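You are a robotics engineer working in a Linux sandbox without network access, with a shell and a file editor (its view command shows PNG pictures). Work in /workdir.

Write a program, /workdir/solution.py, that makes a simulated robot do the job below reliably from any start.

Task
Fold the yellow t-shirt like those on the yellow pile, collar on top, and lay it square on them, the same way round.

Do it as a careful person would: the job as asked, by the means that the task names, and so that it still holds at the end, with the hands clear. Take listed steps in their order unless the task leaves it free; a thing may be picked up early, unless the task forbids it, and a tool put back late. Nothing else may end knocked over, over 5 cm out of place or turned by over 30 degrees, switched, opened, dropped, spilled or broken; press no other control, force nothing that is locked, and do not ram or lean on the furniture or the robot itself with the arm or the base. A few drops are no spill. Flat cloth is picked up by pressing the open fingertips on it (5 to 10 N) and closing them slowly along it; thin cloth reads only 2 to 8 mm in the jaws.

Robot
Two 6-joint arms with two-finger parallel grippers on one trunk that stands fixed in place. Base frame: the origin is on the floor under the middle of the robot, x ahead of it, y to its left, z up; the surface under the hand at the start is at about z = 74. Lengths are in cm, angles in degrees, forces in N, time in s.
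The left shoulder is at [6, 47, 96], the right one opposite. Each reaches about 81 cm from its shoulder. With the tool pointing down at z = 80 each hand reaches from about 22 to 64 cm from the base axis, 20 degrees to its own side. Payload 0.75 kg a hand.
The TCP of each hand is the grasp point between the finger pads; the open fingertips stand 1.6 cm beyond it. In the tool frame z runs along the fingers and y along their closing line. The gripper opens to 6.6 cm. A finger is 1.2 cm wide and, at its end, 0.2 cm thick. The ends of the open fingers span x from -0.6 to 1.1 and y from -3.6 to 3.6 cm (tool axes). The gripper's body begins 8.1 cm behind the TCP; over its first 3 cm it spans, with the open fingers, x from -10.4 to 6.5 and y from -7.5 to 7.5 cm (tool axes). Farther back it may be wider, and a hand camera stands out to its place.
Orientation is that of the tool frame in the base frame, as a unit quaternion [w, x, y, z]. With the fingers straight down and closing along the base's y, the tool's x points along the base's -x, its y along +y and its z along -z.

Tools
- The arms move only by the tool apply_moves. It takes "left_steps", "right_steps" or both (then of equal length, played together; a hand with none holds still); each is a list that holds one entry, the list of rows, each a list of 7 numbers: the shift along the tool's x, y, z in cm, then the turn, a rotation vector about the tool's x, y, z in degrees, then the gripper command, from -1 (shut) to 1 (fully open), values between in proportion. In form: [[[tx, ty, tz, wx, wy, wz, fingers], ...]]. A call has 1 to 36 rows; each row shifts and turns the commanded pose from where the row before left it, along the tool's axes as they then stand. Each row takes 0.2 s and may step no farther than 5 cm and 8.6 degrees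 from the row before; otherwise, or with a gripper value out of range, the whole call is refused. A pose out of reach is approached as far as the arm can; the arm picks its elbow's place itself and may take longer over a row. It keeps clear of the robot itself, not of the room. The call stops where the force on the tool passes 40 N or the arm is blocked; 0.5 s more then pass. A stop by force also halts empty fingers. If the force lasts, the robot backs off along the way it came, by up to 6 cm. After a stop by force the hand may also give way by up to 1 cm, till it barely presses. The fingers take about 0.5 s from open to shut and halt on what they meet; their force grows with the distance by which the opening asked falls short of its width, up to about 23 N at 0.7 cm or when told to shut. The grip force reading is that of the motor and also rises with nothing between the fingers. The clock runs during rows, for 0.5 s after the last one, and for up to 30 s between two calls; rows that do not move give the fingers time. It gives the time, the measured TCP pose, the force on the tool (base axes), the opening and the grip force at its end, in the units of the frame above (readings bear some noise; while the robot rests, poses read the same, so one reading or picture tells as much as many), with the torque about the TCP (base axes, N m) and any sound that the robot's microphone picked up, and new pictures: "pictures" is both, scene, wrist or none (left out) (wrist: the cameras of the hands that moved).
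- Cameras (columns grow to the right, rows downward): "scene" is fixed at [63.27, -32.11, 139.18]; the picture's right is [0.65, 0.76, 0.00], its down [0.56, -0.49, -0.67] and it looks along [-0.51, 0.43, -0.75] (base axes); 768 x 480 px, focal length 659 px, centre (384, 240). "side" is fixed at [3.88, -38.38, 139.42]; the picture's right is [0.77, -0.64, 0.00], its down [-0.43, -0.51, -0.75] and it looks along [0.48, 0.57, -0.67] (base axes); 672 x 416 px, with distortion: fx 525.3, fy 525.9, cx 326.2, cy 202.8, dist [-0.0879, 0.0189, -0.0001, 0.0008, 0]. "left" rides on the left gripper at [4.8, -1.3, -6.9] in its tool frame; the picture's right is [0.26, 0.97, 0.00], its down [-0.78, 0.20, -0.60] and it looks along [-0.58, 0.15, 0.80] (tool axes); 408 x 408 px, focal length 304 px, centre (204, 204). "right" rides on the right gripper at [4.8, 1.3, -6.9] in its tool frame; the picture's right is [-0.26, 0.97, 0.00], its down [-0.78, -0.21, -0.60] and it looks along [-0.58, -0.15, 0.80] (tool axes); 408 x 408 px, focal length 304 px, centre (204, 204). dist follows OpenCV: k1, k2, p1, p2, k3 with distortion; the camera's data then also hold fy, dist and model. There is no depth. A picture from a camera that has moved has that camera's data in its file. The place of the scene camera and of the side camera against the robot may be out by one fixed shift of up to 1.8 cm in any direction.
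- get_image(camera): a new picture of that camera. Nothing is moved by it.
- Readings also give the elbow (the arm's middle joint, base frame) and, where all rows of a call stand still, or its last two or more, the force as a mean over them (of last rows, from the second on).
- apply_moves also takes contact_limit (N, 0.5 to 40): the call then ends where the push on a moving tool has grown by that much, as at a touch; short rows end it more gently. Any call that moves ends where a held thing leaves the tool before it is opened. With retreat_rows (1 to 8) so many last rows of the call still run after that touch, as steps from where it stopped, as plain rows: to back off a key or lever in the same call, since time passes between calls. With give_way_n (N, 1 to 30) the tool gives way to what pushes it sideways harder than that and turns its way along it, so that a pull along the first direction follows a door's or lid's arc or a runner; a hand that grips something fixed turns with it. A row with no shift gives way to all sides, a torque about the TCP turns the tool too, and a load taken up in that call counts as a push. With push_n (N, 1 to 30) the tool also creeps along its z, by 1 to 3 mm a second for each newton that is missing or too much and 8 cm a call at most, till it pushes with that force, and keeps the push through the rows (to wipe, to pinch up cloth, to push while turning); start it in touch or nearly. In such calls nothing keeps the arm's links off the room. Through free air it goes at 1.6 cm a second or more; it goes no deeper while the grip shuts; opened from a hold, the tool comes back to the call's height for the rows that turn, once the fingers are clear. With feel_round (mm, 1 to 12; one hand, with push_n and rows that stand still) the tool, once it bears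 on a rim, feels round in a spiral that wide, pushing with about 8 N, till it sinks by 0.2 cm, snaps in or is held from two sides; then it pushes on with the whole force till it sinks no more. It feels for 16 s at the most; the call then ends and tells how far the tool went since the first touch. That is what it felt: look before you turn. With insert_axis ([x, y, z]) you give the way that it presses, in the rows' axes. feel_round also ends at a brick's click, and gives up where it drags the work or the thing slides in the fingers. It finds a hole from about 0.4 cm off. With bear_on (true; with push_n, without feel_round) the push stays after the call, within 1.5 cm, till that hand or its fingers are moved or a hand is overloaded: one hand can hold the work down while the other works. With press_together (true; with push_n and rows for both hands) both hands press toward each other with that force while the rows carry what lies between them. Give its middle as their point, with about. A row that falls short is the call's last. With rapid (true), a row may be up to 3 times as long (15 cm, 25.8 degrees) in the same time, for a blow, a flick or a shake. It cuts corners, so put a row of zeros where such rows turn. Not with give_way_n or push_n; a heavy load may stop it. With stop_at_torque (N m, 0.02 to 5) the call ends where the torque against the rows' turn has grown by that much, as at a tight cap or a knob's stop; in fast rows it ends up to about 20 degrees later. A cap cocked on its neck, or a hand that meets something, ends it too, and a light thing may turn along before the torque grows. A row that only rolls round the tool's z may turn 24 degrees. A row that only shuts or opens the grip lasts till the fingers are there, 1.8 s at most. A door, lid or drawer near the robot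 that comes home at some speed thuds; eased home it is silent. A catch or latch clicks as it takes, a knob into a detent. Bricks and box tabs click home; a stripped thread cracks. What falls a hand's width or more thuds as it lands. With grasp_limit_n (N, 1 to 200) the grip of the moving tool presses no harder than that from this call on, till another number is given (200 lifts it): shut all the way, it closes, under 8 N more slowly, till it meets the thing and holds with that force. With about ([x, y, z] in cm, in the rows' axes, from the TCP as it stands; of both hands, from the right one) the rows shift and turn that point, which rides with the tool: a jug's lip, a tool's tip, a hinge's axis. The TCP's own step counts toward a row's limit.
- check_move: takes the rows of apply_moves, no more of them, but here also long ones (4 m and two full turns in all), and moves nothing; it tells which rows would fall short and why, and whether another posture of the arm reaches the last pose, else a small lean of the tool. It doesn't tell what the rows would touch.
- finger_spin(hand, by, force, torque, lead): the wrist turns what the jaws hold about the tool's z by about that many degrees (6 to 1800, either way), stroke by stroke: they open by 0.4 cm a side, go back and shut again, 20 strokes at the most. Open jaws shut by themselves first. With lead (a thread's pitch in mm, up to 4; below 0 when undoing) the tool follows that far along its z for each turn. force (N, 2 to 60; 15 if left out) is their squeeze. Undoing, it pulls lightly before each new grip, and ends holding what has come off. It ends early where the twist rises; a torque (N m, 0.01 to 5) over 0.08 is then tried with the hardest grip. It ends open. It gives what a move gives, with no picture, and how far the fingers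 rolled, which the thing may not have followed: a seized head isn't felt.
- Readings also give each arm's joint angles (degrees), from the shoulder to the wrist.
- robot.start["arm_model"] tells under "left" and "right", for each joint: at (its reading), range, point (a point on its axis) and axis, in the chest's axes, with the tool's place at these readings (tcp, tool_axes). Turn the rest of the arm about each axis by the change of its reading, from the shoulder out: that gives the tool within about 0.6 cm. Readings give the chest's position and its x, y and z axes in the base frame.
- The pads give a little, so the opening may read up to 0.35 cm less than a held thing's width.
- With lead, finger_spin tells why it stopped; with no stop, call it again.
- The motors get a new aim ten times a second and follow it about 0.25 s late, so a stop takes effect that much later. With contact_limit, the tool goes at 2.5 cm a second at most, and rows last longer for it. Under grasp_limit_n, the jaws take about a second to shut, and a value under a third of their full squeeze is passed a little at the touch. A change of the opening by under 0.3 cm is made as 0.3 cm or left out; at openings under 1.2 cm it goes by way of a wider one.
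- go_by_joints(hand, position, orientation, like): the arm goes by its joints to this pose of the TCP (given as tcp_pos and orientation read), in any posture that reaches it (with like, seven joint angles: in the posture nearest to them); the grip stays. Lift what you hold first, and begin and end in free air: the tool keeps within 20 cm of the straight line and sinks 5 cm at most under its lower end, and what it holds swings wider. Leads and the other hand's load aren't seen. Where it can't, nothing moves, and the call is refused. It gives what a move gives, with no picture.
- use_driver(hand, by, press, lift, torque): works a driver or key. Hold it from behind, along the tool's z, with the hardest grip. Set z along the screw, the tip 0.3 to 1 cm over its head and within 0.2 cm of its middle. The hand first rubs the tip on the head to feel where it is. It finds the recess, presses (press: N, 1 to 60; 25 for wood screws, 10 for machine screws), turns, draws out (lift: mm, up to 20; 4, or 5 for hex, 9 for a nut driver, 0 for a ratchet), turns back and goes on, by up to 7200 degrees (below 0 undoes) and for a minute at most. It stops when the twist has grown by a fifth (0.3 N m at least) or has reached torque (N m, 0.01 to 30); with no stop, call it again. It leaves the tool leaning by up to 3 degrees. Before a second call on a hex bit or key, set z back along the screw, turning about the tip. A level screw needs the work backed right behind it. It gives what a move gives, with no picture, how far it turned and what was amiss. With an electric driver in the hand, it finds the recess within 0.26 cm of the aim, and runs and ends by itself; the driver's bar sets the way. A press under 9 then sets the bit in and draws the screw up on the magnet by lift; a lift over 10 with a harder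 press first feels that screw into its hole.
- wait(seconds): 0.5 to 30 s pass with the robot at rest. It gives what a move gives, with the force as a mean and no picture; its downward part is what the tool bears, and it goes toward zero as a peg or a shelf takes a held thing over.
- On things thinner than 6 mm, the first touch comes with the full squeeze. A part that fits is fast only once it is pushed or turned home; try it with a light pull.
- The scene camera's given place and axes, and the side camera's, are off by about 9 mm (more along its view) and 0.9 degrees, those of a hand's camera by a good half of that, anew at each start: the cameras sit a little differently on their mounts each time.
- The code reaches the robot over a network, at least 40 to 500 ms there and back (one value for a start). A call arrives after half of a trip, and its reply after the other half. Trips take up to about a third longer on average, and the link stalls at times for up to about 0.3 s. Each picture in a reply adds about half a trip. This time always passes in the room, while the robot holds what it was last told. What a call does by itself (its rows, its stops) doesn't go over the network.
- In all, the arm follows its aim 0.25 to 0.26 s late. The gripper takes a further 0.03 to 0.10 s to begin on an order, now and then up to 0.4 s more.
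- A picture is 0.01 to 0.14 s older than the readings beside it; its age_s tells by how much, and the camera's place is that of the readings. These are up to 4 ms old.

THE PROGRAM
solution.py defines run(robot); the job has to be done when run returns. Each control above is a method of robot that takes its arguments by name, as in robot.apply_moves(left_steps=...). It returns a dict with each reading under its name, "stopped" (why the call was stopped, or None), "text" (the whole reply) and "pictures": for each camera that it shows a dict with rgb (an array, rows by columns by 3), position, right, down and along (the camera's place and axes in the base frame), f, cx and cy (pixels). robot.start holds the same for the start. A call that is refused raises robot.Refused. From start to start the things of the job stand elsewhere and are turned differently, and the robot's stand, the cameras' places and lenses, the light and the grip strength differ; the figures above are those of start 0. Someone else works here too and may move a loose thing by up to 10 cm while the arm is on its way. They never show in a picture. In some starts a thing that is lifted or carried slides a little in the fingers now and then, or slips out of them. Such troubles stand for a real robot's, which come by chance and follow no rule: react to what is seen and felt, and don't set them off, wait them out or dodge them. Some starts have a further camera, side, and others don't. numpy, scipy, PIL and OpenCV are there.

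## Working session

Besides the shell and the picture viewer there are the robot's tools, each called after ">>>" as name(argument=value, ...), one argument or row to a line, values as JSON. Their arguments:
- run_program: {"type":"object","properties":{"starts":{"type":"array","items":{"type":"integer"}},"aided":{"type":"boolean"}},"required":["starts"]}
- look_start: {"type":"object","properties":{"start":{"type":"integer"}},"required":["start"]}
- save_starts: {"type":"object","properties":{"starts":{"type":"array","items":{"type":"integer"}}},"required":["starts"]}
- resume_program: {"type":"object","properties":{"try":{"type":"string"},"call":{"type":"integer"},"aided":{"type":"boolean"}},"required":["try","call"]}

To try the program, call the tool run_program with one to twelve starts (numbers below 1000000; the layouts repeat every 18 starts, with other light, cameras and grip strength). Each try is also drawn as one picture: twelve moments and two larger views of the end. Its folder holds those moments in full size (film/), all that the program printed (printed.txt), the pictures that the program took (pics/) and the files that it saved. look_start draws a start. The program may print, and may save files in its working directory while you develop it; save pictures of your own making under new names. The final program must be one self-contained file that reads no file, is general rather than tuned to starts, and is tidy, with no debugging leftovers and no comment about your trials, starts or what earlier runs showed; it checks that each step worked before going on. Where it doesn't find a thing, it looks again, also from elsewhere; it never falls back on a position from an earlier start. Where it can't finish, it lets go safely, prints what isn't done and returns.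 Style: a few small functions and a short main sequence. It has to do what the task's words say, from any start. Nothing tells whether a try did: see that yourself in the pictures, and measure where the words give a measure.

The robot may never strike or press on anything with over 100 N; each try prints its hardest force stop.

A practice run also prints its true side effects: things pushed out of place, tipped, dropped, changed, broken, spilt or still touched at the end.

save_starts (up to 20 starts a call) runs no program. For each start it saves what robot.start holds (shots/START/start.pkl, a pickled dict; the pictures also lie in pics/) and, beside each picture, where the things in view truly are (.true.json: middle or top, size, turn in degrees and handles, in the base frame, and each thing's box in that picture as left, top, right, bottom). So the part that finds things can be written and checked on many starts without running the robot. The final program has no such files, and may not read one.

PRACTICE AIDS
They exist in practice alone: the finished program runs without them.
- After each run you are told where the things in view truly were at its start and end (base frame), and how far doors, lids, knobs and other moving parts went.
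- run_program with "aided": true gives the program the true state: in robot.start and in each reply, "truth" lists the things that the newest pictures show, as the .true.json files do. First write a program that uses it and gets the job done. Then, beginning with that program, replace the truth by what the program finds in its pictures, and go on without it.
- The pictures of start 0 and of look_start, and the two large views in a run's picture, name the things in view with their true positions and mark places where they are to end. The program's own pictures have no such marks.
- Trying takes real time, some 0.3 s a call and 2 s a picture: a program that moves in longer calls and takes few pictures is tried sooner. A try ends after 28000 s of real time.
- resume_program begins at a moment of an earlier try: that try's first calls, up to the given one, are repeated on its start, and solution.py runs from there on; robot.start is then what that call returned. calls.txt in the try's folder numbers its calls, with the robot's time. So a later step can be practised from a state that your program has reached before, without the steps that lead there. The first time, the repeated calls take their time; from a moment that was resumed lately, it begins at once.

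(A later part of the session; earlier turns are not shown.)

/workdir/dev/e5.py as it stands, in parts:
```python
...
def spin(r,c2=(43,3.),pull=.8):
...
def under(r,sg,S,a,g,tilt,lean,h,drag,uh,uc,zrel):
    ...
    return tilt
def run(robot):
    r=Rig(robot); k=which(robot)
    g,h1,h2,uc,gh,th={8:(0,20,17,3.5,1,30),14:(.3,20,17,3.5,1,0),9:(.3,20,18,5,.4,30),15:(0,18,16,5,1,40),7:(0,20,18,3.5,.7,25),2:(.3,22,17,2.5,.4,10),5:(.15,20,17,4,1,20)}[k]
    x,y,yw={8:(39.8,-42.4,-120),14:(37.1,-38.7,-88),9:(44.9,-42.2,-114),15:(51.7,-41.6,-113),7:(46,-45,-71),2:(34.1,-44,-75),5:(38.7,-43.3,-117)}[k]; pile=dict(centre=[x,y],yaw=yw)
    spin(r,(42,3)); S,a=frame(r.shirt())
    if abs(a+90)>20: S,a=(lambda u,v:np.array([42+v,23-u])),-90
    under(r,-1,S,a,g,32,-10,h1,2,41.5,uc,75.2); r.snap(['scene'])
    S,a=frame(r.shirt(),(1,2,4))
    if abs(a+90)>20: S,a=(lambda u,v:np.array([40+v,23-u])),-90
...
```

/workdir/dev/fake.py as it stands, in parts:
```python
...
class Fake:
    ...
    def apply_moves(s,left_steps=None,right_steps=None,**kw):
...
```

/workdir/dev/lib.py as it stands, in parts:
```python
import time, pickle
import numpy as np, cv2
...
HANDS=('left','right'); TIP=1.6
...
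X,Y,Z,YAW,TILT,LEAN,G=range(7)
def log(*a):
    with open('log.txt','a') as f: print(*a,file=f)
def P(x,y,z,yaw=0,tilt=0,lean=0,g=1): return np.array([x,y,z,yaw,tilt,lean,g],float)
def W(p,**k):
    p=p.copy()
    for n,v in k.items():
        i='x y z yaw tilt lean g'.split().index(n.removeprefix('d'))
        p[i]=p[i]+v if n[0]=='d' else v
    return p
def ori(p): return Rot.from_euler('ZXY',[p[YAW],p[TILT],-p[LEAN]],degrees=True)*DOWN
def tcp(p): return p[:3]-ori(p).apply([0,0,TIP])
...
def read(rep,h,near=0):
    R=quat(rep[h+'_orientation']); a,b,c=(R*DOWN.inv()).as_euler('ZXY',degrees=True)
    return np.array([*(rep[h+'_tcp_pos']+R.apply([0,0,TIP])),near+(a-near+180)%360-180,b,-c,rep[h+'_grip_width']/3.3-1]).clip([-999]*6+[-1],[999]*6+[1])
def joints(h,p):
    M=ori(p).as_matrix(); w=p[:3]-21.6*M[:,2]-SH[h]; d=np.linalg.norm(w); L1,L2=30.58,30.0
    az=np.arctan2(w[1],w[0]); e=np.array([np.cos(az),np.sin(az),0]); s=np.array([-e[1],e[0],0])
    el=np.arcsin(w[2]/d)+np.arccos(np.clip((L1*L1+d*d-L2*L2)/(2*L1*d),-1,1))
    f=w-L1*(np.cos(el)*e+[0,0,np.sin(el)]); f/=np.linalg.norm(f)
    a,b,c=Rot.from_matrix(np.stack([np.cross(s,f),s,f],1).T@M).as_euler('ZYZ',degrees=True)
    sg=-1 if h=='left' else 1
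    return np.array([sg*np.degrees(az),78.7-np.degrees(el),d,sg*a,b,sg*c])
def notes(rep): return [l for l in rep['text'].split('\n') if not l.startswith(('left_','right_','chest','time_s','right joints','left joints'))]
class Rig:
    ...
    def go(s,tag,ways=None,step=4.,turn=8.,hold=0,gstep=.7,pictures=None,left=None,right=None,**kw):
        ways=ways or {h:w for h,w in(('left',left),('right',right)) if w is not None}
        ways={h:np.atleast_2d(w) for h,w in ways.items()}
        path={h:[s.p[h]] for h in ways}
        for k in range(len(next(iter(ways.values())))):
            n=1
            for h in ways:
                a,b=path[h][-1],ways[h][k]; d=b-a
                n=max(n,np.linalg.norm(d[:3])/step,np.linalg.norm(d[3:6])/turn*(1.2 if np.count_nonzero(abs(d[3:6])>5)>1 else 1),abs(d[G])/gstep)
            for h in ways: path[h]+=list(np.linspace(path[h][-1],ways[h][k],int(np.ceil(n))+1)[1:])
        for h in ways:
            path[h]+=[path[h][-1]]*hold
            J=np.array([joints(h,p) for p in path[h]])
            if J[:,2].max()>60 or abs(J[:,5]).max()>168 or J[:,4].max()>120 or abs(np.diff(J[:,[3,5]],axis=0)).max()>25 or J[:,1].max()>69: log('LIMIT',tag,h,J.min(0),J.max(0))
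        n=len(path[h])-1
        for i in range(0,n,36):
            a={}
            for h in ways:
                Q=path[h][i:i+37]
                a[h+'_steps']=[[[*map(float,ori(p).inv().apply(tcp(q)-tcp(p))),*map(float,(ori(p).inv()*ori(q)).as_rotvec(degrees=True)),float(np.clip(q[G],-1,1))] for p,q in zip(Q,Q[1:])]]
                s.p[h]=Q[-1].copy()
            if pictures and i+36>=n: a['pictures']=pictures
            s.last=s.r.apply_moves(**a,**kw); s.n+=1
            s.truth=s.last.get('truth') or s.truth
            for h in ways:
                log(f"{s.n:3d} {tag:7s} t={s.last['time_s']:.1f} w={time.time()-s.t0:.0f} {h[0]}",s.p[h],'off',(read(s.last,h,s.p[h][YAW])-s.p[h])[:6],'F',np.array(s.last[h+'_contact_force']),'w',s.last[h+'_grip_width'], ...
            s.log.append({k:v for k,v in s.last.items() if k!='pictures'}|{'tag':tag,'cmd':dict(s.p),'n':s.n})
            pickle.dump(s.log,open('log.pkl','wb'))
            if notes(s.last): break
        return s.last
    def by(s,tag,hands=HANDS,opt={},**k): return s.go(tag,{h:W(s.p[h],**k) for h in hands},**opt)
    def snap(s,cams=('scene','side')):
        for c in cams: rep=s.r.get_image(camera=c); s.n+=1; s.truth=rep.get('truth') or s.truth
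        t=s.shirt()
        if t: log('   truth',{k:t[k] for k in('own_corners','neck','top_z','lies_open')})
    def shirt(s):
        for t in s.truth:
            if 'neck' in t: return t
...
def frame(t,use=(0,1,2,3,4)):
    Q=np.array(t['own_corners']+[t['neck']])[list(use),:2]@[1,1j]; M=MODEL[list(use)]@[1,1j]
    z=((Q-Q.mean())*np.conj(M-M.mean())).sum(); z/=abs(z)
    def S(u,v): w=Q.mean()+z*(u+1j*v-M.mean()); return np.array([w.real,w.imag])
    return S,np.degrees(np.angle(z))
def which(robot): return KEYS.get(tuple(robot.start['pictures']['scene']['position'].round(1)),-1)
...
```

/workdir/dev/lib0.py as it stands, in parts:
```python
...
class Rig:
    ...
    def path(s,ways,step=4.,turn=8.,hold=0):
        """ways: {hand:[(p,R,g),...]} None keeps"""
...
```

View /tmp/a.png

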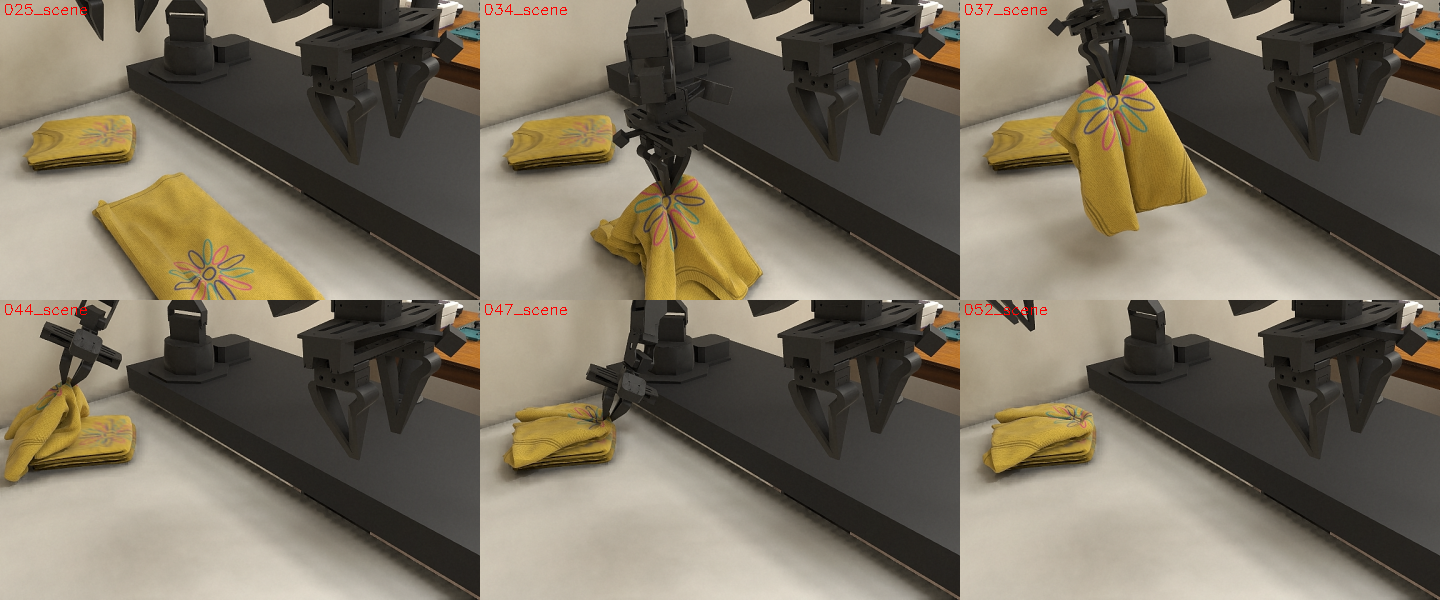

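```bash
cd /workdir && python3 - <<'E'
import re
s=open('dev/lib.py').read()
old=s[s.index("        n=len(path[h])-1\n"):s.index("    def by(")]
new='''        n=len(path[h])-1; i=0; fails=0
        while i<n:
            a={}
            for h in ways:
                Q=path[h][i:i+37]
                a[h+'_steps']=[[[*map(float,ori(p).inv().apply(tcp(q)-tcp(p))),*map(float,(ori(p).inv()*ori(q)).as_rotvec(degrees=True)),float(np.clip(q[G],-1,1))] for p,q in zip(Q,Q[1:])]]
            if pictures and i+36>=n: a['pictures']=pictures
            s.last=s.r.apply_moves(**a,**kw); s.n+=1
            s.truth=s.last.get('truth') or s.truth
            m=re.search(r'as far as the arm can: row (\\d+)',s.last['text'])
            i+=int(m[1]) if m else len(Q)-1
            for h in ways:
                s.p[h]=path[h][i].copy()
                if s.last['stopped']: s.p[h]=W(read(s.last,h,s.p[h][YAW]),g=s.p[h][G])
                log(f"{s.n:3d} {tag:7s} t={s.last['time_s']:.1f} {h[0]}",s.p[h],'off',(read(s.last,h,s.p[h][YAW])-s.p[h])[:6],'F',np.array(s.last[h+'_contact_force']),'w',s.last[h+'_grip_width'],notes(s.last) or '')
            s.log.append({k:v for k,v in s.last.items() if k!='pictures'}|{'tag':tag,'cmd':dict(s.p),'n':s.n})
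            pickle.dump(s.log,open('log.pkl','wb'))
            fails+=bool(m)
            if s.last['stopped'] or fails>5: break
        return s.last
'''
s=s.replace(old,new).replace("import time, pickle","import time, pickle, re").replace("'right joints','left joints')","'right joints','left joints','stops so far')")
open('dev/lib.py','w').write(s)
e=open('dev/e5.py').read()
open('dev/base.py','w').write(e[:e.index('def run(')]+'''PILES={0:(37.2,-45.5,-57),1:(42.4,-41.2,-121),2:(34.1,-44,-75),3:(44.6,-45.1,-113),4:(57.6,-51.8,-117),5:(38.7,-43.3,-117),6:(50.4,-37.5,-76),7:(46,-45,-71),8:(39.8,-42.4,-120),9:(44.9,-42.2,-114),10:(37.8,-45.2,-109),11:(58.3,-47.7,-89),12:(41.6,-41.2,-82),13:(35.8,-37.7,-58),14:(37.1,-38.7,-88),15:(51.7,-41.6,-113),16:(39,-47.8,-103),17:(36.3,-45,-118)}
def fit(h,p,key='tilt'):
    for d in sorted(range(-60,61),key=abs):
        q=W(p,**{'d'+key:d}); j=joints(h,q)
        if j[2]<58.8 and j[1]<67: return q
    return p
def strip(r,c2=(41.5,1.5),g=0,h1=20,h2=17,uc=3.5):
    spin(r,c2); S,a=frame(r.shirt())
    if abs(a+90)>20: S,a=(lambda u,v:np.array([c2[0]+v,c2[1]+20-u])),-90
    under(r,-1,S,a,g,32,-10,h1,2,41.5,uc,75.2); r.snap(['scene'])
    S,a=frame(r.shirt(),(1,2,4))
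    if abs(a+90)>20: S,a=(lambda u,v:np.array([c2[0]-2+v,c2[1]+20-u])),-90
    under(r,1,S,a,g,32,28,h2,2,41.5,uc,75.2)
''')
E
cat > dev/e6.py <<'E'
def run(robot):
    r=Rig(robot); k=which(robot)
    # half-fold opening, grasp tilt, depth, lift drift, lay variant
    gh,tg,dep,drift,lay={8:(.6,15,2,8,0),14:(.6,35,3,8,1),9:(.3,35,4.5,0,0),15:(1,15,3,0,1),7:(.6,0,2,15,0),2:(.3,25,3,8,0),5:(1,45,5,8,1),1:(.6,25,2,15,1)}[k]
    strip(r)
    r.go('away',left=P(34,22,102,-90,0,-10),right=P(34,-22,102,90,0,-10),pictures='wrist'); r.snap()
    t=r.shirt(); N=np.array(t['neck'][:2]); H=np.mean(t['own_corners'][:2],0)[:2]
    if N[1]<10: N,H=np.array([40.5,21.]),np.array([40.5,-21.])
    e=(H-N)/np.linalg.norm(H-N); M=(N-1.5*e+H)/2; a=np.degrees(np.arctan2(e[1],e[0]))+90
    a=np.clip(a,-4,4); e=np.array([np.sin(np.radians(a)),-np.cos(np.radians(a))]); n=np.array([-e[1],e[0]])
    R=fit('right',P(*(M+8*n),73.5,a,0,0,gh),'lean'); L=P(*(M-8*n),73.5,a-180,0,-R[LEAN],gh)
    r.go('turn',left=W(L,z=92,dy=14),right=W(R,z=92,dy=-14))
    r.go('above',left=[W(L,z=82),W(L,z=77)],right=[fit('right',W(R,z=82)),W(R,z=77)],hold=1)
    r.go('down',left=L,right=R,step=.8,hold=1)
    r.by('pinch',g=-1,dz=.05,opt=dict(gstep=.25))
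    def w(s,z,t=0,g=-1):
        l=W(L,z=z,g=g,tilt=t); q=W(R,z=z,g=g,tilt=-t); l[:2]+=s*e-.4*n; q[:2]+=s*e+.4*n
        return {'left':fit('left',l),'right':fit('right',q)}
    def go(tag,ws,**k): r.go(tag,{h:[x[h] for x in ws] for h in HANDS},**k)
    go('lift',[w(0,80),w(-1,90),w(-4,99),w(-8,98)],step=2.5,hold=1); r.snap()
    go('lay',[w(-3,93),w(5,84,10),w(12,78,25),w(15,75.8,30)],step=2,hold=1)
    go('open',[w(15,75.9,30,-.2),w(16.5,79,30,-.2),w(15,88,10,-.2)],step=2.5)
    r.go('away',left=P(34,20,100,-90,0,-15),right=P(36,-24,98,90,0,-15),pictures='wrist'); r.snap()
    # regrasp
    x,y,yw=PILES[k]; fl=180 if yw<-90 else 0; sg=-1 if fl else 1
    t=r.shirt(); N2=np.array(t['neck'][:2]); E=M+16*e
    if abs(N2[1]-E[1]-21)<5: E=N2+21.3*e
    log('edge',M+16*e,E)
    def q(s,z,t,g):  # s: lower fingertip inside the edge
        hw=(g+1)*1.65; return P(*(E-e*(s+hw*np.cos(np.radians(t)))),z+hw*np.sin(np.radians(t)),a+fl,sg*t,0,g)
    g0=.7
    r.go('turn',right=W(q(-2,88,tg,g0)))
    r.go('down',right=[q(-2,77,tg,g0)],hold=1)
    r.go('down',right=[q(-2,73.6,tg,g0)],step=.8,hold=1)
    if tg>20:
        r.go('scoop',right=[q(dep,73.6,tg,g0)],step=.8,pictures='wrist')
        r.go('shut',right=[q(dep,74,tg,-1)],gstep=.25)
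    else:
        r.go('scoop',right=[q(-2+dep-2,73.6,tg,g0)],step=.8,pictures='wrist'); p=r.p['right']
        r.go('shut',right=[W(p,g=-1,z=74)],gstep=.25)
    p=r.p['right']
    def up(f,z,t): return fit('right',W(p,dx=-e[0]*drift*f,dy=-e[1]*drift*f,z=z,tilt=sg*t))
    r.go('lift',right=[up(.2,80,tg),up(.5,88,tg*.6)],step=2); r.snap()
    r.go('lift',right=[up(1,101,10)],step=2,hold=2); r.snap()
    d=np.array([np.cos(np.radians(yw+90)),np.sin(np.radians(yw+90))]); C=np.array([x,y]); hd=dep*.7
    def w(s,z,g=-1): return fit('right',P(*(C+s*d),z,yw+fl,0,0,g))
    if lay==0:
        r.go('carry',right=[w(13,102-hd)],step=2.5,turn=5,hold=2); r.snap()
        r.go('lay',right=[w(11,99-hd),w(1,89-hd)],step=2); r.snap()
    else:
        r.go('carry',right=[W(w(22,101-hd),dy=8),w(24,100-hd)],step=2.5,turn=5,hold=2); r.snap()
        r.go('lay',right=[w(20,93-hd),w(13,88-hd),w(3,85-hd)],step=2); r.snap()
    r.go('lay',right=[w(-6+hd,81.5),w(-11+hd,79.3)],step=1.5,hold=1); r.snap()
    p=r.p['right']
    r.go('open',right=[W(p,g=0,dz=.1),W(p,g=0,dz=2.5,dx=-2*d[0],dy=-2*d[1]),W(p,g=.2,z=88,dx=-1),W(p,g=.2,z=94,dx=6)],step=2)
    r.go('look',right=P(*(C+[-2,0]),100,0,0,-28),hold=1,pictures='wrist'); r.snap()
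E
cat dev/lib.py dev/base.py dev/e6.py > solution.py; cat dev/dry.sh; sh dev/dry.sh 8 14 9 15 7 2 5 1 2>&1 | cut -c1-160 | head -60
```

```text
rm -f /tmp/log.txt; for s in "$@"; do echo "== $s" >> /tmp/log.txt; python3 /workdir/dev/fake.py $s; done; grep -E 'LIMIT|==' /tmp/log.txt
== 8
== 14
LIMIT carry right [ 9.7  2.5 45.4 -0.9 74.4 64.7] [ 65.5  48.7  60.2   4.3 105.9 105.9]
== 9
LIMIT turn right [  43.3  -17.6   24.   -15.3   30.3 -173.5] [ 54.2  11.6  47.3  47.9  90.3 -45.4]
LIMIT down right [  43.3  -14.8   21.2   47.9   25.  -173.5] [ 43.3   9.8  24.  102.5  34.2 171. ]
LIMIT lift right [  50.5   -3.6   24.2   19.3   20.2 -164.7] [ 56.6  24.   30.5 124.7  36.6 169.7]
== 15
LIMIT look right [  5.7  18.5  48.5  -5.3  76.7 -55.5] [ 12.5  41.9  58.8   3.4 127.    7.1]
== 7
== 2
== 5
LIMIT turn right [  36.3  -21.    21.2  -17.5   23.9 -167. ] [ 54.6  11.6  47.3  70.4  90.3 174.2]
LIMIT lift right [  46.7    1.    23.3   27.    21.4 -178. ] [ 59.2  29.4  32.1 133.1  41.6 155.2]
== 1
LIMIT down right [  49.5  -12.1   23.8   27.    17.2 -171.9] [ 49.5   8.8  26.9  68.3  37.2 164.9]
LIMIT lift right [  51.7    5.6   24.9    9.7   14.9 -169.4] [ 63.2  19.8  36.5  99.4  43.9 179.2]
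```

```bash
cd /workdir && sed -i 's/if abs(N2\[1\]-E\[1\]-21)<5:/if abs(N2[1]-E[1]-21)<5 and N2[0]>30:/' dev/e6.py && cat dev/lib.py dev/base.py dev/e6.py > solution.py; sh dev/dry.sh 8 14 9 15 7 2 5 1 2>&1 | cut -c1-160 | head -60; grep -A40 '== 8' /tmp/log.txt | sed -n 28,42p | cut -c1-90
```

```text
== 8
== 14
LIMIT carry right [ 9.7 31.4 56.7 -0.9 89.4 49.3] [ 48.5  48.7  60.2   6.6 105.9 105.9]
== 9
LIMIT turn right [  29.7    3.8   38.7  -14.6   38.2 -176.7] [ 46.5  16.4  47.3  42.3  90.3 -45.4]
LIMIT down right [  29.7   16.4   39.7   42.3   36.3 -176.7] [ 29.7  29.8  41.3  57.3  47.7 177.3]
LIMIT scoop right [ 29.7  34.9  39.8  58.7  32.3 156.2] [ 37.2  39.1  43.4  63.2  33.9 168.5]
LIMIT shut right [ 34.7  39.1  42.2  58.7  32.  161.4] [ 37.2  39.2  43.4  62.8  32.3 168.5]
LIMIT lift right [  34.7   23.9   41.9   20.3   32.  -175.3] [ 39.6  39.2  46.4  62.8  52.7 173.4]
== 15
LIMIT look right [  5.7  18.5  48.5  -5.3  76.7 -55.5] [ 12.5  41.9  58.8   3.4 127.    7.1]
== 7
== 2
== 5
LIMIT turn right [  25.5    0.7   36.2  -16.1   30.6 -174.7] [ 46.9  16.2  47.3  58.8  90.3 174.4]
LIMIT lift right [  31.9   27.4   41.2   26.4   37.2 -170.3] [ 41.9  41.5  47.7  83.4  49.5 178.5]
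== 1
LIMIT down right [  33.9   18.    41.6   26.8   36.3 -174.1] [  33.9   30.2   43.5   36.3   51.  -161.1]
LIMIT down right [  33.9   30.2   41.6   36.3   32.6 -179.3] [  33.9   34.9   41.6   40.6   36.3 -174.1]
LIMIT scoop right [  33.9   34.9   41.6   37.1   32.6 -179.3] [  38.2   37.9   43.9   40.6   33.4 -171.3]
LIMIT shut right [  35.5   37.    42.5   37.1   32.1 -177.6] [  38.2   37.9   43.9   40.4   33.4 -171.3]
LIMIT lift right [  35.5   30.7   42.5   11.8   32.1 -177.6] [  45.9   37.    51.3   40.4   61.6 -138.7]
 15 fold    t=38.3 l [ 49.   18.5  75.2 -90.  -32.   28.   -1. ] off [ 0. -0.  0.  0. -0. 
 15 fold    t=38.3 r [ 49.  -20.5  75.2  90.   32.   28.   -1. ] off [ 0.  0.  0.  0. -0. 
 16 open    t=40.2 l [ 50.   18.5  88.  -90.   -5.   28.    0. ] off [ 0.  0.  0.  0. -0. 
 16 open    t=40.2 r [ 50.  -20.5  88.   90.    5.   28.    0. ] off [ 0.  0.  0.  0. -0. 
 17 away    t=41.9 l [ 34.  22. 102. -90.   0. -10.   1.] off [ 0. -0.  0.  0.  0.  0.] F 
 17 away    t=41.9 r [ 34. -22. 102.  90.   0. -10.   1.] off [ 0.  0.  0.  0. -0.  0.] F 
   truth {'own_corners': [[65.7, -13.5, 74.2], [63.9, 19.8, 74.2], [28.9, 26.6, 74.3], [31
 20 turn    t=45.4 l [  32.5   14.8   92.  -180.     0.   -24.     0.6] off [ 0. -0.  0.  
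 20 turn    t=45.4 r [ 48.5 -13.2  92.    0.    0.   24.    0.6] off [0. 0. 0. 0. 0. 0.] F
 21 above   t=47.5 l [  32.5    0.8   77.  -180.     0.   -24.     0.6] off [ 0. -0.  0.  
 21 above   t=47.5 r [48.5  0.8 77.   0.   0.  24.   0.6] off [0. 0. 0. 0. 0. 0.] F [ 0.3 
 22 down    t=49.2 l [  32.5    0.8   73.5 -180.     0.   -24.     0.6] off [ 0. -0.  0.  
 22 down    t=49.2 r [48.5  0.8 73.5  0.   0.  24.   0.6] off [0. 0. 0. 0. 0. 0.] F [ 0.3 
 23 pinch   t=51.1 l [  32.5    0.8   73.5 -180.     0.   -24.    -1. ] off [ 0. -0.  0.  
```

```bash
cd /workdir && sed -i 's/fl=180 if yw<-90 else 0; sg/fl=0; sg/; s/P(\*(C+\[-2,0\]),100,0,0,-28)/P(*(C+[-4,0]),98,0,0,-22)/; s/W(w(22,101-hd),dy=8)/fit("right",W(w(22,101-hd),dy=8))/' dev/e6.py && cat dev/lib.py dev/base.py dev/e6.py > solution.py; sh dev/dry.sh 8 14 9 15 7 2 5 1 2>&1 | cut -c1-160 | head -60
```

```text
== 8
== 14
== 9
== 15
== 7
== 2
== 5
== 1
```

>>> run_program(
  starts=[8,14,9,15,7,2,5,1],
  aided=true,
)

```text
start 8: the program ran to its end; ended at 134 s after 58 calls; force stops 0; side effects: none; picture: runs/008_start8/film.png
truly, at the start (base frame, cm): yellow t-shirt middle [41.7, 2.0, 74.2], its own corners (two of the hem, then the upper outer ends) [[65.7, -13.5, 74.2], [63.9, 19.8, 74.2], [28.9, 26.6, 74.3], [31.5, -23.8, 74.3]], the middle of its top edge [21.4, 0.9, 74.2], 100% lying open; letter cube middle [26.1, 37.8, 75.6], turned -86.0 degrees; round bead middle [30.5, 40.2, 75.7], turned -74.0 degrees; letter cube middle [26.1, 42.6, 75.6], turned -90.0 degrees
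truly, at the end (base frame, cm): yellow t-shirt middle [46.1, -2.9, 75.7], its own corners (two of the hem, then the upper outer ends) [[42.3, -7.4, 74.2], [54.4, 1.0, 74.1], [44.5, 0.3, 76.8], [43.3, 6.9, 74.1]], the middle of its top edge [53.4, 3.2, 74.9], 28% lying open; folded yellow t-shirt middle [39.8, -42.4, 77.1], turned -120.0 degrees; folded yellow t-shirt middle [39.1, -42.6, 75.0], turned -122.0 degrees; letter cube middle [26.1, 37.8, 75.6], turned -86.0 degrees; round bead middle [30.5, 40.2, 75.7], turned -74.0 degrees; beadable pen middle [40.8, 45.0, 83.0], turned -90.0 degrees; letter cube middle [26.1, 42.6, 75.6], turned -90.0 degrees; end ball middle [30.5, 45.0, 75.7], turned -90.0 degrees; pin board middle [28.3, 45.0, 74.7], turned -90.0 degrees; letter cube middle [26.1, 47.4, 75.6], turned -94.0 degrees; round bead middle [30.5, 49.8, 75.7], turned -82.0 degrees; letter cube middle [26.1, 52.2, 75.6], turned -98.0 degrees

start 14: the program ran to its end; ended at 126 s after 57 calls; force stops 1, the hardest at 40 N; side effects: none; picture: runs/008_start14/film.png
truly, at the start (base frame, cm): yellow t-shirt middle [41.7, 2.0, 74.2], its own corners (two of the hem, then the upper outer ends) [[65.7, -13.5, 74.2], [63.9, 19.8, 74.2], [28.9, 26.6, 74.3], [31.5, -23.8, 74.3]], the middle of its top edge [21.4, 0.9, 74.2], 100% lying open; letter cube middle [26.1, 37.8, 75.6], turned -86.0 degrees; round bead middle [30.5, 40.2, 75.7], turned -74.0 degrees; beadable pen middle [40.8, 45.0, 83.0], turned -90.0 degrees; letter cube middle [26.1, 42.6, 75.6], turned -90.0 degrees; end ball middle [30.5, 45.0, 75.7], turned -90.0 degrees; pin board middle [28.3, 45.0, 74.7], turned -90.0 degrees; letter cube middle [26.1,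 47.4, 75.6], turned -94.0 degrees; round bead middle [30.5, 49.8, 75.7], turned -82.0 degrees; letter cube middle [26.1, 52.2, 75.6], turned -98.0 degrees; folded yellow t-shirt middle [37.1, -38.7, 77.1], turned -88.0 degrees
truly, at the end (base frame, cm): yellow t-shirt middle [42.4, -40.1, 78.8], its own corners (two of the hem, then the upper outer ends) [[47.2, -40.5, 77.5], [47.4, -42.8, 75.5], [57.5, -39.1, 74.1], [45.0, -40.7, 79.4]], the middle of its top edge [47.0, -37.1, 75.1], 27% lying open; folded yellow t-shirt middle [33.8, -38.6, 77.1], turned -91.0 degrees; folded yellow t-shirt middle [35.7, -39.6, 75.0], turned -92.0 degrees; letter cube middle [26.1, 37.8, 75.6], turned -86.0 degrees; round bead middle [30.5, 40.2, 75.7], turned -74.0 degrees; beadable pen middle [40.8, 45.0, 83.0], turned -90.0 degrees; letter cube middle [26.1, 42.6, 75.6], turned -90.0 degrees; end ball middle [30.5, 45.0, 75.7], turned -90.0 degrees; pin board middle [28.3, 45.0, 74.7], turned -90.0 degrees; letter cube middle [26.1, 47.4, 75.6], turned -94.0 degrees; round bead middle [30.5, 49.8, 75.7], turned -82.0 degrees

start 9: the program ran to its end; ended at 133 s after 56 calls; force stops 0; side effects: none; picture: runs/008_start9/film.png
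truly, at the start (base frame, cm): yellow t-shirt middle [41.7, 2.0, 74.2], its own corners (two of the hem, then the upper outer ends) [[65.7, -13.5, 74.2], [63.9, 19.8, 74.2], [28.9, 26.6, 74.3], [31.5, -23.8, 74.3]], the middle of its top edge [21.4, 0.9, 74.2], 100% lying open; letter cube middle [26.1, 37.8, 75.6], turned -86.0 degrees; round bead middle [30.5, 40.2, 75.7], turned -74.0 degrees; beadable pen middle [40.8, 45.0, 83.0], turned -90.0 degrees; letter cube middle [26.1, 42.6, 75.6], turned -90.0 degrees; end ball middle [30.5, 45.0, 75.7], turned -90.0 degrees; folded yellow t-shirt middle [44.9, -42.2, 77.1], turned -114.0 degrees; pin board middle [28.3, 45.0, 74.7], turned -90.0 degrees; folded yellow t-shirt middle [44.3, -42.4, 75.0], turned -117.0 degrees; letter cube middle [26.1, 47.4, 75.6], turned -94.0 degrees; round bead middle [30.5, 49.8, 75.7], turned -82.0 degrees; letter cube middle [26.1, 52.2, 75.6], turned -98.0 degrees
truly, at the end (base frame, cm): yellow t-shirt middle [44.8, -41.7, 79.8], its own corners (two of the hem, then the upper outer ends) [[57.5, -42.7, 78.3], [49.0, -50.8, 78.9], [45.9, -43.1, 79.3], [58.2, -39.2, 75.5]], the middle of its top edge [49.3, -43.1, 79.2], 26% lying open; folded yellow t-shirt middle [44.9, -42.2, 77.1], turned -114.0 degrees; folded yellow t-shirt middle [44.3, -42.4, 75.0], turned -117.0 degrees; letter cube middle [26.1, 37.8, 75.6], turned -86.0 degrees; round bead middle [30.5, 40.2, 75.7], turned -74.0 degrees; beadable pen middle [40.8, 45.0, 83.0], turned -90.0 degrees; letter cube middle [26.1, 42.6, 75.6], turned -90.0 degrees; end ball middle [30.5, 45.0, 75.7], turned -90.0 degrees; pin board middle [28.3, 45.0, 74.7], turned -90.0 degrees; letter cube middle [26.1, 47.4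, 75.6], turned -94.0 degrees; round bead middle [30.5, 49.8, 75.7], turned -82.0 degrees; letter cube middle [26.1, 52.2, 75.6], turned -98.0 degrees

start 15: the program ran to its end; ended at 148 s after 70 calls; force stops 0; side effects: none; picture: runs/008_start15/film.png
truly, at the start (base frame, cm): yellow t-shirt middle [41.7, 2.0, 74.2], its own corners (two of the hem, then the upper outer ends) [[65.7, -13.4, 74.2], [63.9, 19.8, 74.2], [28.9, 26.6, 74.3], [31.5, -23.8, 74.3]], the middle of its top edge [21.4, 0.9, 74.2], 100% lying open; letter cube middle [26.1, 37.8, 75.6], turned -86.0 degrees; round bead middle [30.5, 40.2, 75.7], turned -74.0 degrees; letter cube middle [26.1, 42.6, 75.6], turned -90.0 degrees; end ball middle [30.5, 45.0, 75.7], turned -90.0 degrees; pin board middle [28.3, 45.0, 74.7], turned -90.0 degrees; letter cube middle [26.1, 47.4, 75.6], turned -94.0 degrees
truly, at the end (base frame, cm): yellow t-shirt middle [56.6, -39.1, 78.5], its own corners (two of the hem, then the upper outer ends) [[71.2, -38.1, 74.2], [59.0, -46.9, 77.0], [58.2, -37.8, 80.4], [74.3, -39.1, 74.2]], the middle of its top edge [59.9, -46.4, 77.5], 28% lying open; folded yellow t-shirt middle [46.2, -39.8, 77.1], turned -103.0 degrees; folded yellow t-shirt middle [48.8, -41.2, 75.0], turned -109.0 degrees; letter cube middle [26.1, 37.8, 75.6], turned -86.0 degrees; round bead middle [30.5, 40.2, 75.7], turned -74.0 degrees; letter cube middle [26.1, 42.6, 75.6], turned -90.0 degrees; end ball middle [30.5, 45.0, 75.7], turned -90.0 degrees

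start 7: the program ran to its end; ended at 126 s after 60 calls; force stops 0; side effects: none; picture: runs/008_start7/film.png
truly, at the start (base frame, cm): yellow t-shirt middle [41.7, 2.0, 74.2], its own corners (two of the hem, then the upper outer ends) [[65.7, -13.5, 74.2], [63.9, 19.8, 74.2], [28.9, 26.6, 74.3], [31.5, -23.8, 74.3]], the middle of its top edge [21.4, 0.9, 74.2], 100% lying open; beadable pen middle [40.8, 45.0, 83.0], turned -90.0 degrees; end ball middle [30.5, 45.0, 75.7], turned -90.0 degrees; pin board middle [28.3, 45.0, 74.7], turned -90.0 degrees; round bead middle [30.5, 49.8, 75.7], turned -82.0 degrees; leaflet middle [74.2, 41.5, 87.3], turned -90.0 degrees; letter cube middle [26.1, 52.2, 75.6], turned -98.0 degrees
truly, at the end (base frame, cm): yellow t-shirt middle [45.3, -41.0, 79.4], its own corners (two of the hem, then the upper outer ends) [[36.9, -51.0, 78.3], [48.4, -45.9, 80.5], [48.8, -44.8, 81.0], [50.7, -30.4, 74.1]], the middle of its top edge [57.2, -46.2, 79.5], 29% lying open; folded yellow t-shirt middle [46.0, -45.0, 77.1], turned -71.0 degrees; folded yellow t-shirt middle [46.2, -45.5, 75.0], turned -74.0 degrees; letter cube middle [26.1, 37.8, 75.6], turned -86.0 degrees; round bead middle [30.5, 40.2, 75.7], turned -74.0 degrees; beadable pen middle [40.8, 45.0, 83.0], turned -90.0 degrees; letter cube middle [26.1, 42.6, 75.6], turned -90.0 degrees; end ball middle [30.5, 45.0, 75.7], turned -90.0 degrees; pin board middle [28.3, 45.0, 74.7], turned -90.0 degrees; letter cube middle [26.1, 47.4, 75.6], turned -94.0 degrees; round bead middle [30.5, 49.8, 75.7], turned -82.0 degrees; letter cube middle [26.1, 52.2, 75.6], turned -98.0 degrees

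start 2: the program ran to its end; ended at 109 s after 60 calls; force stops 0; side effects: none; picture: runs/008_start2/film.png
truly, at the start (base frame, cm): yellow t-shirt middle [41.7, 2.0, 74.2], its own corners (two of the hem, then the upper outer ends) [[65.7, -13.4, 74.2], [63.9, 19.8, 74.2], [28.9, 26.6, 74.3], [31.5, -23.8, 74.3]], the middle of its top edge [21.4, 0.9, 74.2], 100% lying open; letter cube middle [26.1, 37.8, 75.6], turned -86.0 degrees; round bead middle [30.5, 40.2, 75.7], turned -74.0 degrees; beadable pen middle [40.8, 45.0, 83.0], turned -90.0 degrees; folded yellow t-shirt middle [34.1, -44.0, 77.1], turned -75.0 degrees; letter cube middle [26.1, 42.6, 75.6], turned -90.0 degrees; end ball middle [30.5, 45.0, 75.7], turned -90.0 degrees; folded yellow t-shirt middle [34.3, -44.3, 75.0], turned -77.0 degrees; pin board middle [28.3, 45.0, 74.7], turned -90.0 degrees; letter cube middle [26.1, 47.4, 75.6], turned -94.0 degrees; round bead middle [30.5, 49.8, 75.7], turned -82.0 degrees
truly, at the end (base frame, cm): yellow t-shirt middle [35.6, -38.2, 78.8], its own corners (two of the hem, then the upper outer ends) [[42.5, -35.8, 74.1], [41.3, -42.8, 79.3], [37.5, -38.1, 81.0], [43.4, -28.4, 74.1]], the middle of its top edge [44.6, -44.5, 78.4], 33% lying open; folded yellow t-shirt middle [34.1, -44.0, 77.1], turned -74.0 degrees; folded yellow t-shirt middle [34.3, -44.3, 75.0], turned -77.0 degrees; letter cube middle [26.1, 37.8, 75.6], turned -86.0 degrees; round bead middle [30.5, 40.2, 75.7], turned -74.0 degrees; beadable pen middle [40.8, 45.0, 83.0], turned -90.0 degrees; letter cube middle [26.1, 42.6, 75.6], turned -90.0 degrees; end ball middle [30.5, 45.0, 75.7], turned -90.0 degrees; pin board middle [28.3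, 45.0, 74.7], turned -90.0 degrees; letter cube middle [26.1, 47.4, 75.6], turned -94.0 degrees; round bead middle [30.5, 49.8, 75.7], turned -82.0 degrees; letter cube middle [26.1, 52.2, 75.6], turned -98.0 degrees

start 5: the program ran to its end; ended at 147 s after 61 calls; force stops 1, the hardest at 40 N; side effects: none; picture: runs/008_start5/film.png
truly, at the start (base frame, cm): yellow t-shirt middle [41.7, 2.0, 74.2], its own corners (two of the hem, then the upper outer ends) [[65.7, -13.5, 74.2], [63.9, 19.8, 74.2], [28.9, 26.6, 74.3], [31.5, -23.8, 74.3]], the middle of its top edge [21.4, 0.9, 74.2], 100% lying open; letter cube middle [26.1, 37.8, 75.6], turned -86.0 degrees; round bead middle [30.5, 40.2, 75.7], turned -74.0 degrees; beadable pen middle [40.8, 45.0, 83.0], turned -90.0 degrees; letter cube middle [26.1, 42.6, 75.6], turned -90.0 degrees; end ball middle [30.5, 45.0, 75.7], turned -90.0 degrees; pin board middle [28.3, 45.0, 74.7], turned -90.0 degrees; letter cube middle [26.1, 47.4, 75.6], turned -94.0 degrees; round bead middle [30.5, 49.8, 75.7], turned -82.0 degrees; folded yellow t-shirt middle [38.7, -43.3, 77.1], turned -117.0 degrees; letter cube middle [26.1, 52.2, 75.6], turned -98.0 degrees; folded yellow t-shirt middle [38.1, -43.5, 75.0], turned -120.0 degrees
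truly, at the end (base frame, cm): yellow t-shirt middle [45.4, -2.0, 75.9], its own corners (two of the hem, then the upper outer ends) [[43.4, -5.8, 74.5], [52.7, -1.3, 74.5], [46.1, 1.2, 76.9], [40.9, 9.1, 74.1]], the middle of its top edge [51.6, 4.9, 74.1], 24% lying open; folded yellow t-shirt middle [38.7, -43.3, 77.1], turned -117.0 degrees; folded yellow t-shirt middle [38.1, -43.5, 75.0], turned -120.0 degrees; letter cube middle [26.1, 37.8, 75.6], turned -86.0 degrees; round bead middle [30.5, 40.2, 75.7], turned -74.0 degrees; beadable pen middle [40.8, 45.0, 83.0], turned -90.0 degrees; letter cube middle [26.1, 42.6, 75.6], turned -90.0 degrees; end ball middle [30.5, 45.0, 75.7], turned -90.0 degrees; pin board middle [28.3, 45.0, 74.7], turned -90.0 degrees; letter cube middle [26.1, 47.4, 75.6], turned -94.0 degrees; round bead middle [30.5, 49.8, 75.7], turned -82.0 degrees

start 1: the program ran to its end; ended at 130 s after 65 calls; force stops 1, the hardest at 40 N; side effects: none; picture: runs/008_start1/film.png
truly, at the start (base frame, cm): yellow t-shirt middle [41.7, 2.0, 74.2], its own corners (two of the hem, then the upper outer ends) [[65.7, -13.5, 74.2], [63.9, 19.8, 74.2], [28.9, 26.6, 74.3], [31.5, -23.8, 74.3]], the middle of its top edge [21.4, 0.9, 74.2], 100% lying open; letter cube middle [26.1, 37.8, 75.6], turned -86.0 degrees; round bead middle [30.5, 40.2, 75.7], turned -74.0 degrees; folded yellow t-shirt middle [42.4, -41.2, 77.1], turned -121.0 degrees; beadable pen middle [40.8, 45.0, 83.0], turned -90.0 degrees; folded yellow t-shirt middle [41.7, -41.4, 75.0], turned -124.0 degrees; letter cube middle [26.1, 42.6, 75.6], turned -90.0 degrees; end ball middle [30.5, 45.0, 75.7], turned -90.0 degrees; pin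 board middle [28.3, 45.0, 74.7], turned -90.0 degrees; letter cube middle [26.1, 47.4, 75.6], turned -94.0 degrees; round bead middle [30.5, 49.8, 75.7], turned -82.0 degrees; letter cube middle [26.1, 52.2, 75.6], turned -98.0 degrees
truly, at the end (base frame, cm): yellow t-shirt middle [45.4, -41.1, 79.3], its own corners (two of the hem, then the upper outer ends) [[49.1, -40.9, 79.7], [49.6, -42.5, 78.8], [53.7, -47.9, 74.1], [54.0, -35.7, 74.1]], the middle of its top edge [51.7, -45.2, 76.4], 29% lying open; folded yellow t-shirt middle [40.7, -40.3, 77.1], turned -118.0 degrees; letter cube middle [26.1, 37.8, 75.6], turned -86.0 degrees; round bead middle [30.5, 40.2, 75.7], turned -74.0 degrees; beadable pen middle [40.8, 45.0, 83.0], turned -90.0 degrees; letter cube middle [26.1, 42.6, 75.6], turned -90.0 degrees; end ball middle [30.5, 45.0, 75.7], turned -90.0 degrees; pin board middle [28.3, 45.0, 74.7], turned -90.0 degrees; letter cube middle [26.1, 47.4, 75.6], turned -94.0 degrees; round bead middle [30.5, 49.8, 75.7], turned -82.0 degrees; letter cube middle [26.1, 52.2, 75.6], turned -98.0 degrees
```

```bash
cd /workdir; for s in 8 14 9 15 7 2 5 1; do echo == $s; grep -v truth runs/008_start$s/log.txt | grep -E "pinch|shut|\['" | sed -E 's/ off \[[^]]*\]//' | cut -c1-210 | awk '$1>=20' | head -9; done; for s in 8 14 9 7; do ls runs/008_start$s/pics/*scene.png | xargs -n1 basename | tr '\n' ' '; echo; done
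```

```text
== 8
 26 pinch   t=78.7 l [  32.9    0.7   73.5 -184.     0.   -22.    -1. ] F [ 2.4 -2.   2. ] w 0.0 
 26 pinch   t=78.7 r [48.8 -0.4 73.5 -4.   0.  22.  -1. ] F [1.8 2.9 8.8] w 0.88 
 39 shut    t=105.7 r [ 52.  -17.3  74.   -4.   15.    0.   -1. ] F [-3.1 -1.1  1.5] w 0.0 
== 14
 23 pinch   t=70.4 l [  34.3    0.5   73.5 -180.1    0.   -29.    -1. ] F [ 0.  -0.3  7.4] w 0.65 
 23 pinch   t=70.4 r [50.3  0.5 73.5 -0.1  0.  29.  -1. ] F [0.4 2.  5. ] w 0.0 
 37 scoop   t=96.2 r [ 35.  -13.4  75.7  -1.8  35.4  -0.8   0.7] F [ 1.6  0.6 -0.8] w 5.66 ['stopped in row 4 (right hand): the force on the tool passed its limit at 40 N (the readings are from after the stop);
 38 shut    t=98.3 r [ 34.8 -11.5  74.   -0.1  35.    0.   -1. ] F [-2.3 -3.3  7.1] w 0.34 
== 9
 23 pinch   t=74.1 l [  33.9    0.3   73.5 -183.4    0.   -24.    -1. ] F [0.  0.2 8. ] w 0.69 
 23 pinch   t=74.1 r [49.9 -0.7 73.5 -3.4  0.  24.  -1. ] F [-2.4 -3.5  7.1] w 0.45 
 37 shut    t=103.7 r [ 42.1 -12.7  74.   -3.4  35.    0.   -1. ] F [1.  1.4 1.9] w 0.78 
== 15
 24 pinch   t=73.4 l [  34.5    1.    74.5 -182.6   -0.   -31.4   -1. ] F [-1.   1.5  1.5] w 1.54 ['stopped in row 6 (right hand): the held thing left the tool; the commanded pose is now the measured one']
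 24 pinch   t=73.4 r [50.6  0.9 75.  -2.4  0.9 31.8 -1. ] F [-1.3 -3.2  1.8] w 1.68 ['stopped in row 6 (right hand): the held thing left the tool; the commanded pose is now the measured one']
 41 away    t=97.9 l [  33.8   13.6   97.8 -107.4    3.   -18.     0.8] F [ 4.4 -6.8  1.5] w 5.95 ['left hand out of reach, approached as far as the arm can: row 13 (row 13: joint 5 at its end (1 is at the shou
 41 away    t=97.9 r [ 38.6 -22.3  96.1  72.6  -1.9  -6.4   0.8] F [ 0.  -0.4 -1.8] w 5.81 ['left hand out of reach, approached as far as the arm can: row 13 (row 13: joint 5 at its end (1 is at the shoulder); 
 42 away    t=99.7 l [  33.9   15.8   98.5 -101.6    2.   -17.     0.9] F [ 3.4 -6.7  1.6] w 5.95 ['left hand out of reach, approached as far as the arm can: row 1 (row 1: joint 5 at its end (1 is at the should
 42 away    t=99.7 r [ 37.7 -22.8  96.8  78.4  -1.2  -9.2   0.9] F [ 0.9  0.4 -1.3] w 6.1 ['left hand out of reach, approached as far as the arm can: row 1 (row 1: joint 5 at its end (1 is at the shoulder); sho
 43 away    t=101.4 l [ 33.9  17.9  99.2 -95.8   1.  -16.    0.9] F [ 3.1 -6.3  1.8] w 6.35 ['left hand out of reach, approached as far as the arm can: row 1 (row 1: joint 5 at its end (1 is at the shoulder); s
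 43 away    t=101.4 r [ 36.9 -23.4  97.4  84.2  -0.6 -12.1   0.9] F [ 3.4  2.4 -0.5] w 6.1 ['left hand out of reach, approached as far as the arm can: row 1 (row 1: joint 5 at its end (1 is at the shoulder); sh
 44 away    t=102.6 l [ 34.  20. 100. -90.   0. -15.   1.] F [ 4.8 -6.3  1.7] w 6.35 ['left hand out of reach, approached as far as the arm can: row 1 (row 1: joint 5 at its end (1 is at the shoulder); short by
== 7
 28 pinch   t=65.1 l [  33.4    1.2   73.5 -182.3    0.   -29.    -1. ] F [ 0.7 -0.4  2. ] w 0.0 
 28 pinch   t=65.1 r [49.4  0.6 73.5 -2.3  0.  29.  -1. ] F [ 2.9  3.  12.2] w 0.32 
 41 shut    t=96.3 r [ 50.6 -11.9  74.   -2.3   0.    0.   -1. ] F [0.8 1.  3.9] w 0.62 
== 2
 27 pinch   t=59.2 l [  33.4    0.2   76.4 -176.    -0.1  -26.3   -1. ] F [-0.3  2.2  0.6] w 0.81 ['stopped in row 5 (right hand): the held thing left the tool; the commanded pose is now the measured one']
 27 pinch   t=59.2 r [50.   1.5 75.1  3.9  0.8 27.1 -1. ] F [-1.2 -0.5  2.6] w 1.1 ['stopped in row 5 (right hand): the held thing left the tool; the commanded pose is now the measured one']
 41 shut    t=85.3 r [ 50.2 -12.3  74.    3.9  25.    0.   -1. ] F [3.9 3.5 3.1] w 0.72 
== 5
 29 pinch   t=77.9 l [  34.     1.    73.5 -179.     0.   -32.    -1. ] F [-0.5  2.3  1. ] w 0.0 
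 29 pinch   t=77.9 r [50.   1.3 73.5  1.   0.  32.  -1. ] F [-3.9 -6.   5.8] w 0.27 
 41 scoop   t=107.3 r [ 53.6 -12.8  76.4  -1.7  45.3   0.    0.7] F [ 2.1  1.8 -0.4] w 5.65 ['stopped in row 9 (right hand): the force on the tool passed its limit at 40 N (the readings are from after the stop)
 42 shut    t=109.9 r [ 51.9 -11.4  74.    1.   45.    0.   -1. ] F [-1.8 -0.3  2.3] w 0.0 
== 1
 23 pinch   t=66.7 l [  33.8    0.5   73.5 -179.3    0.   -28.    -1. ] F [0.2 1.6 5.7] w 0.76 
 23 pinch   t=66.7 r [49.8  0.7 73.5  0.7  0.  28.  -1. ] F [-0.8  0.   8.6] w 0.22 
 35 lay     t=77.8 l [  37.4   -7.3   74.5 -179.9   12.5  -32.6   -1. ] F [ 1.5 -5.5  2. ] w 0.7 ['stopped in row 9 (left hand): the force on the tool passed its limit at 40 N (the readings are from after the s
 35 lay     t=77.8 r [49.8 -2.5 85.3  1.  -4.8 27.2 -1. ] F [-4.2 -3.7 -0.5] w 0.2 ['stopped in row 9 (left hand): the force on the tool passed its limit at 40 N (the readings are from after the stop); the comm
 46 shut    t=98.0 r [ 40.6 -11.7  74.    0.7  25.    0.   -1. ] F [3.8 3.4 4. ] w 0.34 
000_scene.png 007_scene.png 015_scene.png 026_scene.png 037_scene.png 043_scene.png 053_scene.png 056_scene.png 060_scene.png 063_scene.png 066_scene.png 071_scene.png 
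000_scene.png 007_scene.png 015_scene.png 025_scene.png 034_scene.png 043_scene.png 053_scene.png 056_scene.png 060_scene.png 063_scene.png 066_scene.png 071_scene.png 
000_scene.png 007_scene.png 015_scene.png 024_scene.png 033_scene.png 041_scene.png 051_scene.png 054_scene.png 058_scene.png 061_scene.png 064_scene.png 069_scene.png 
000_scene.png 007_scene.png 015_scene.png 024_scene.png 039_scene.png 045_scene.png 055_scene.png 058_scene.png 062_scene.png 065_scene.png 068_scene.png 073_scene.png 
```

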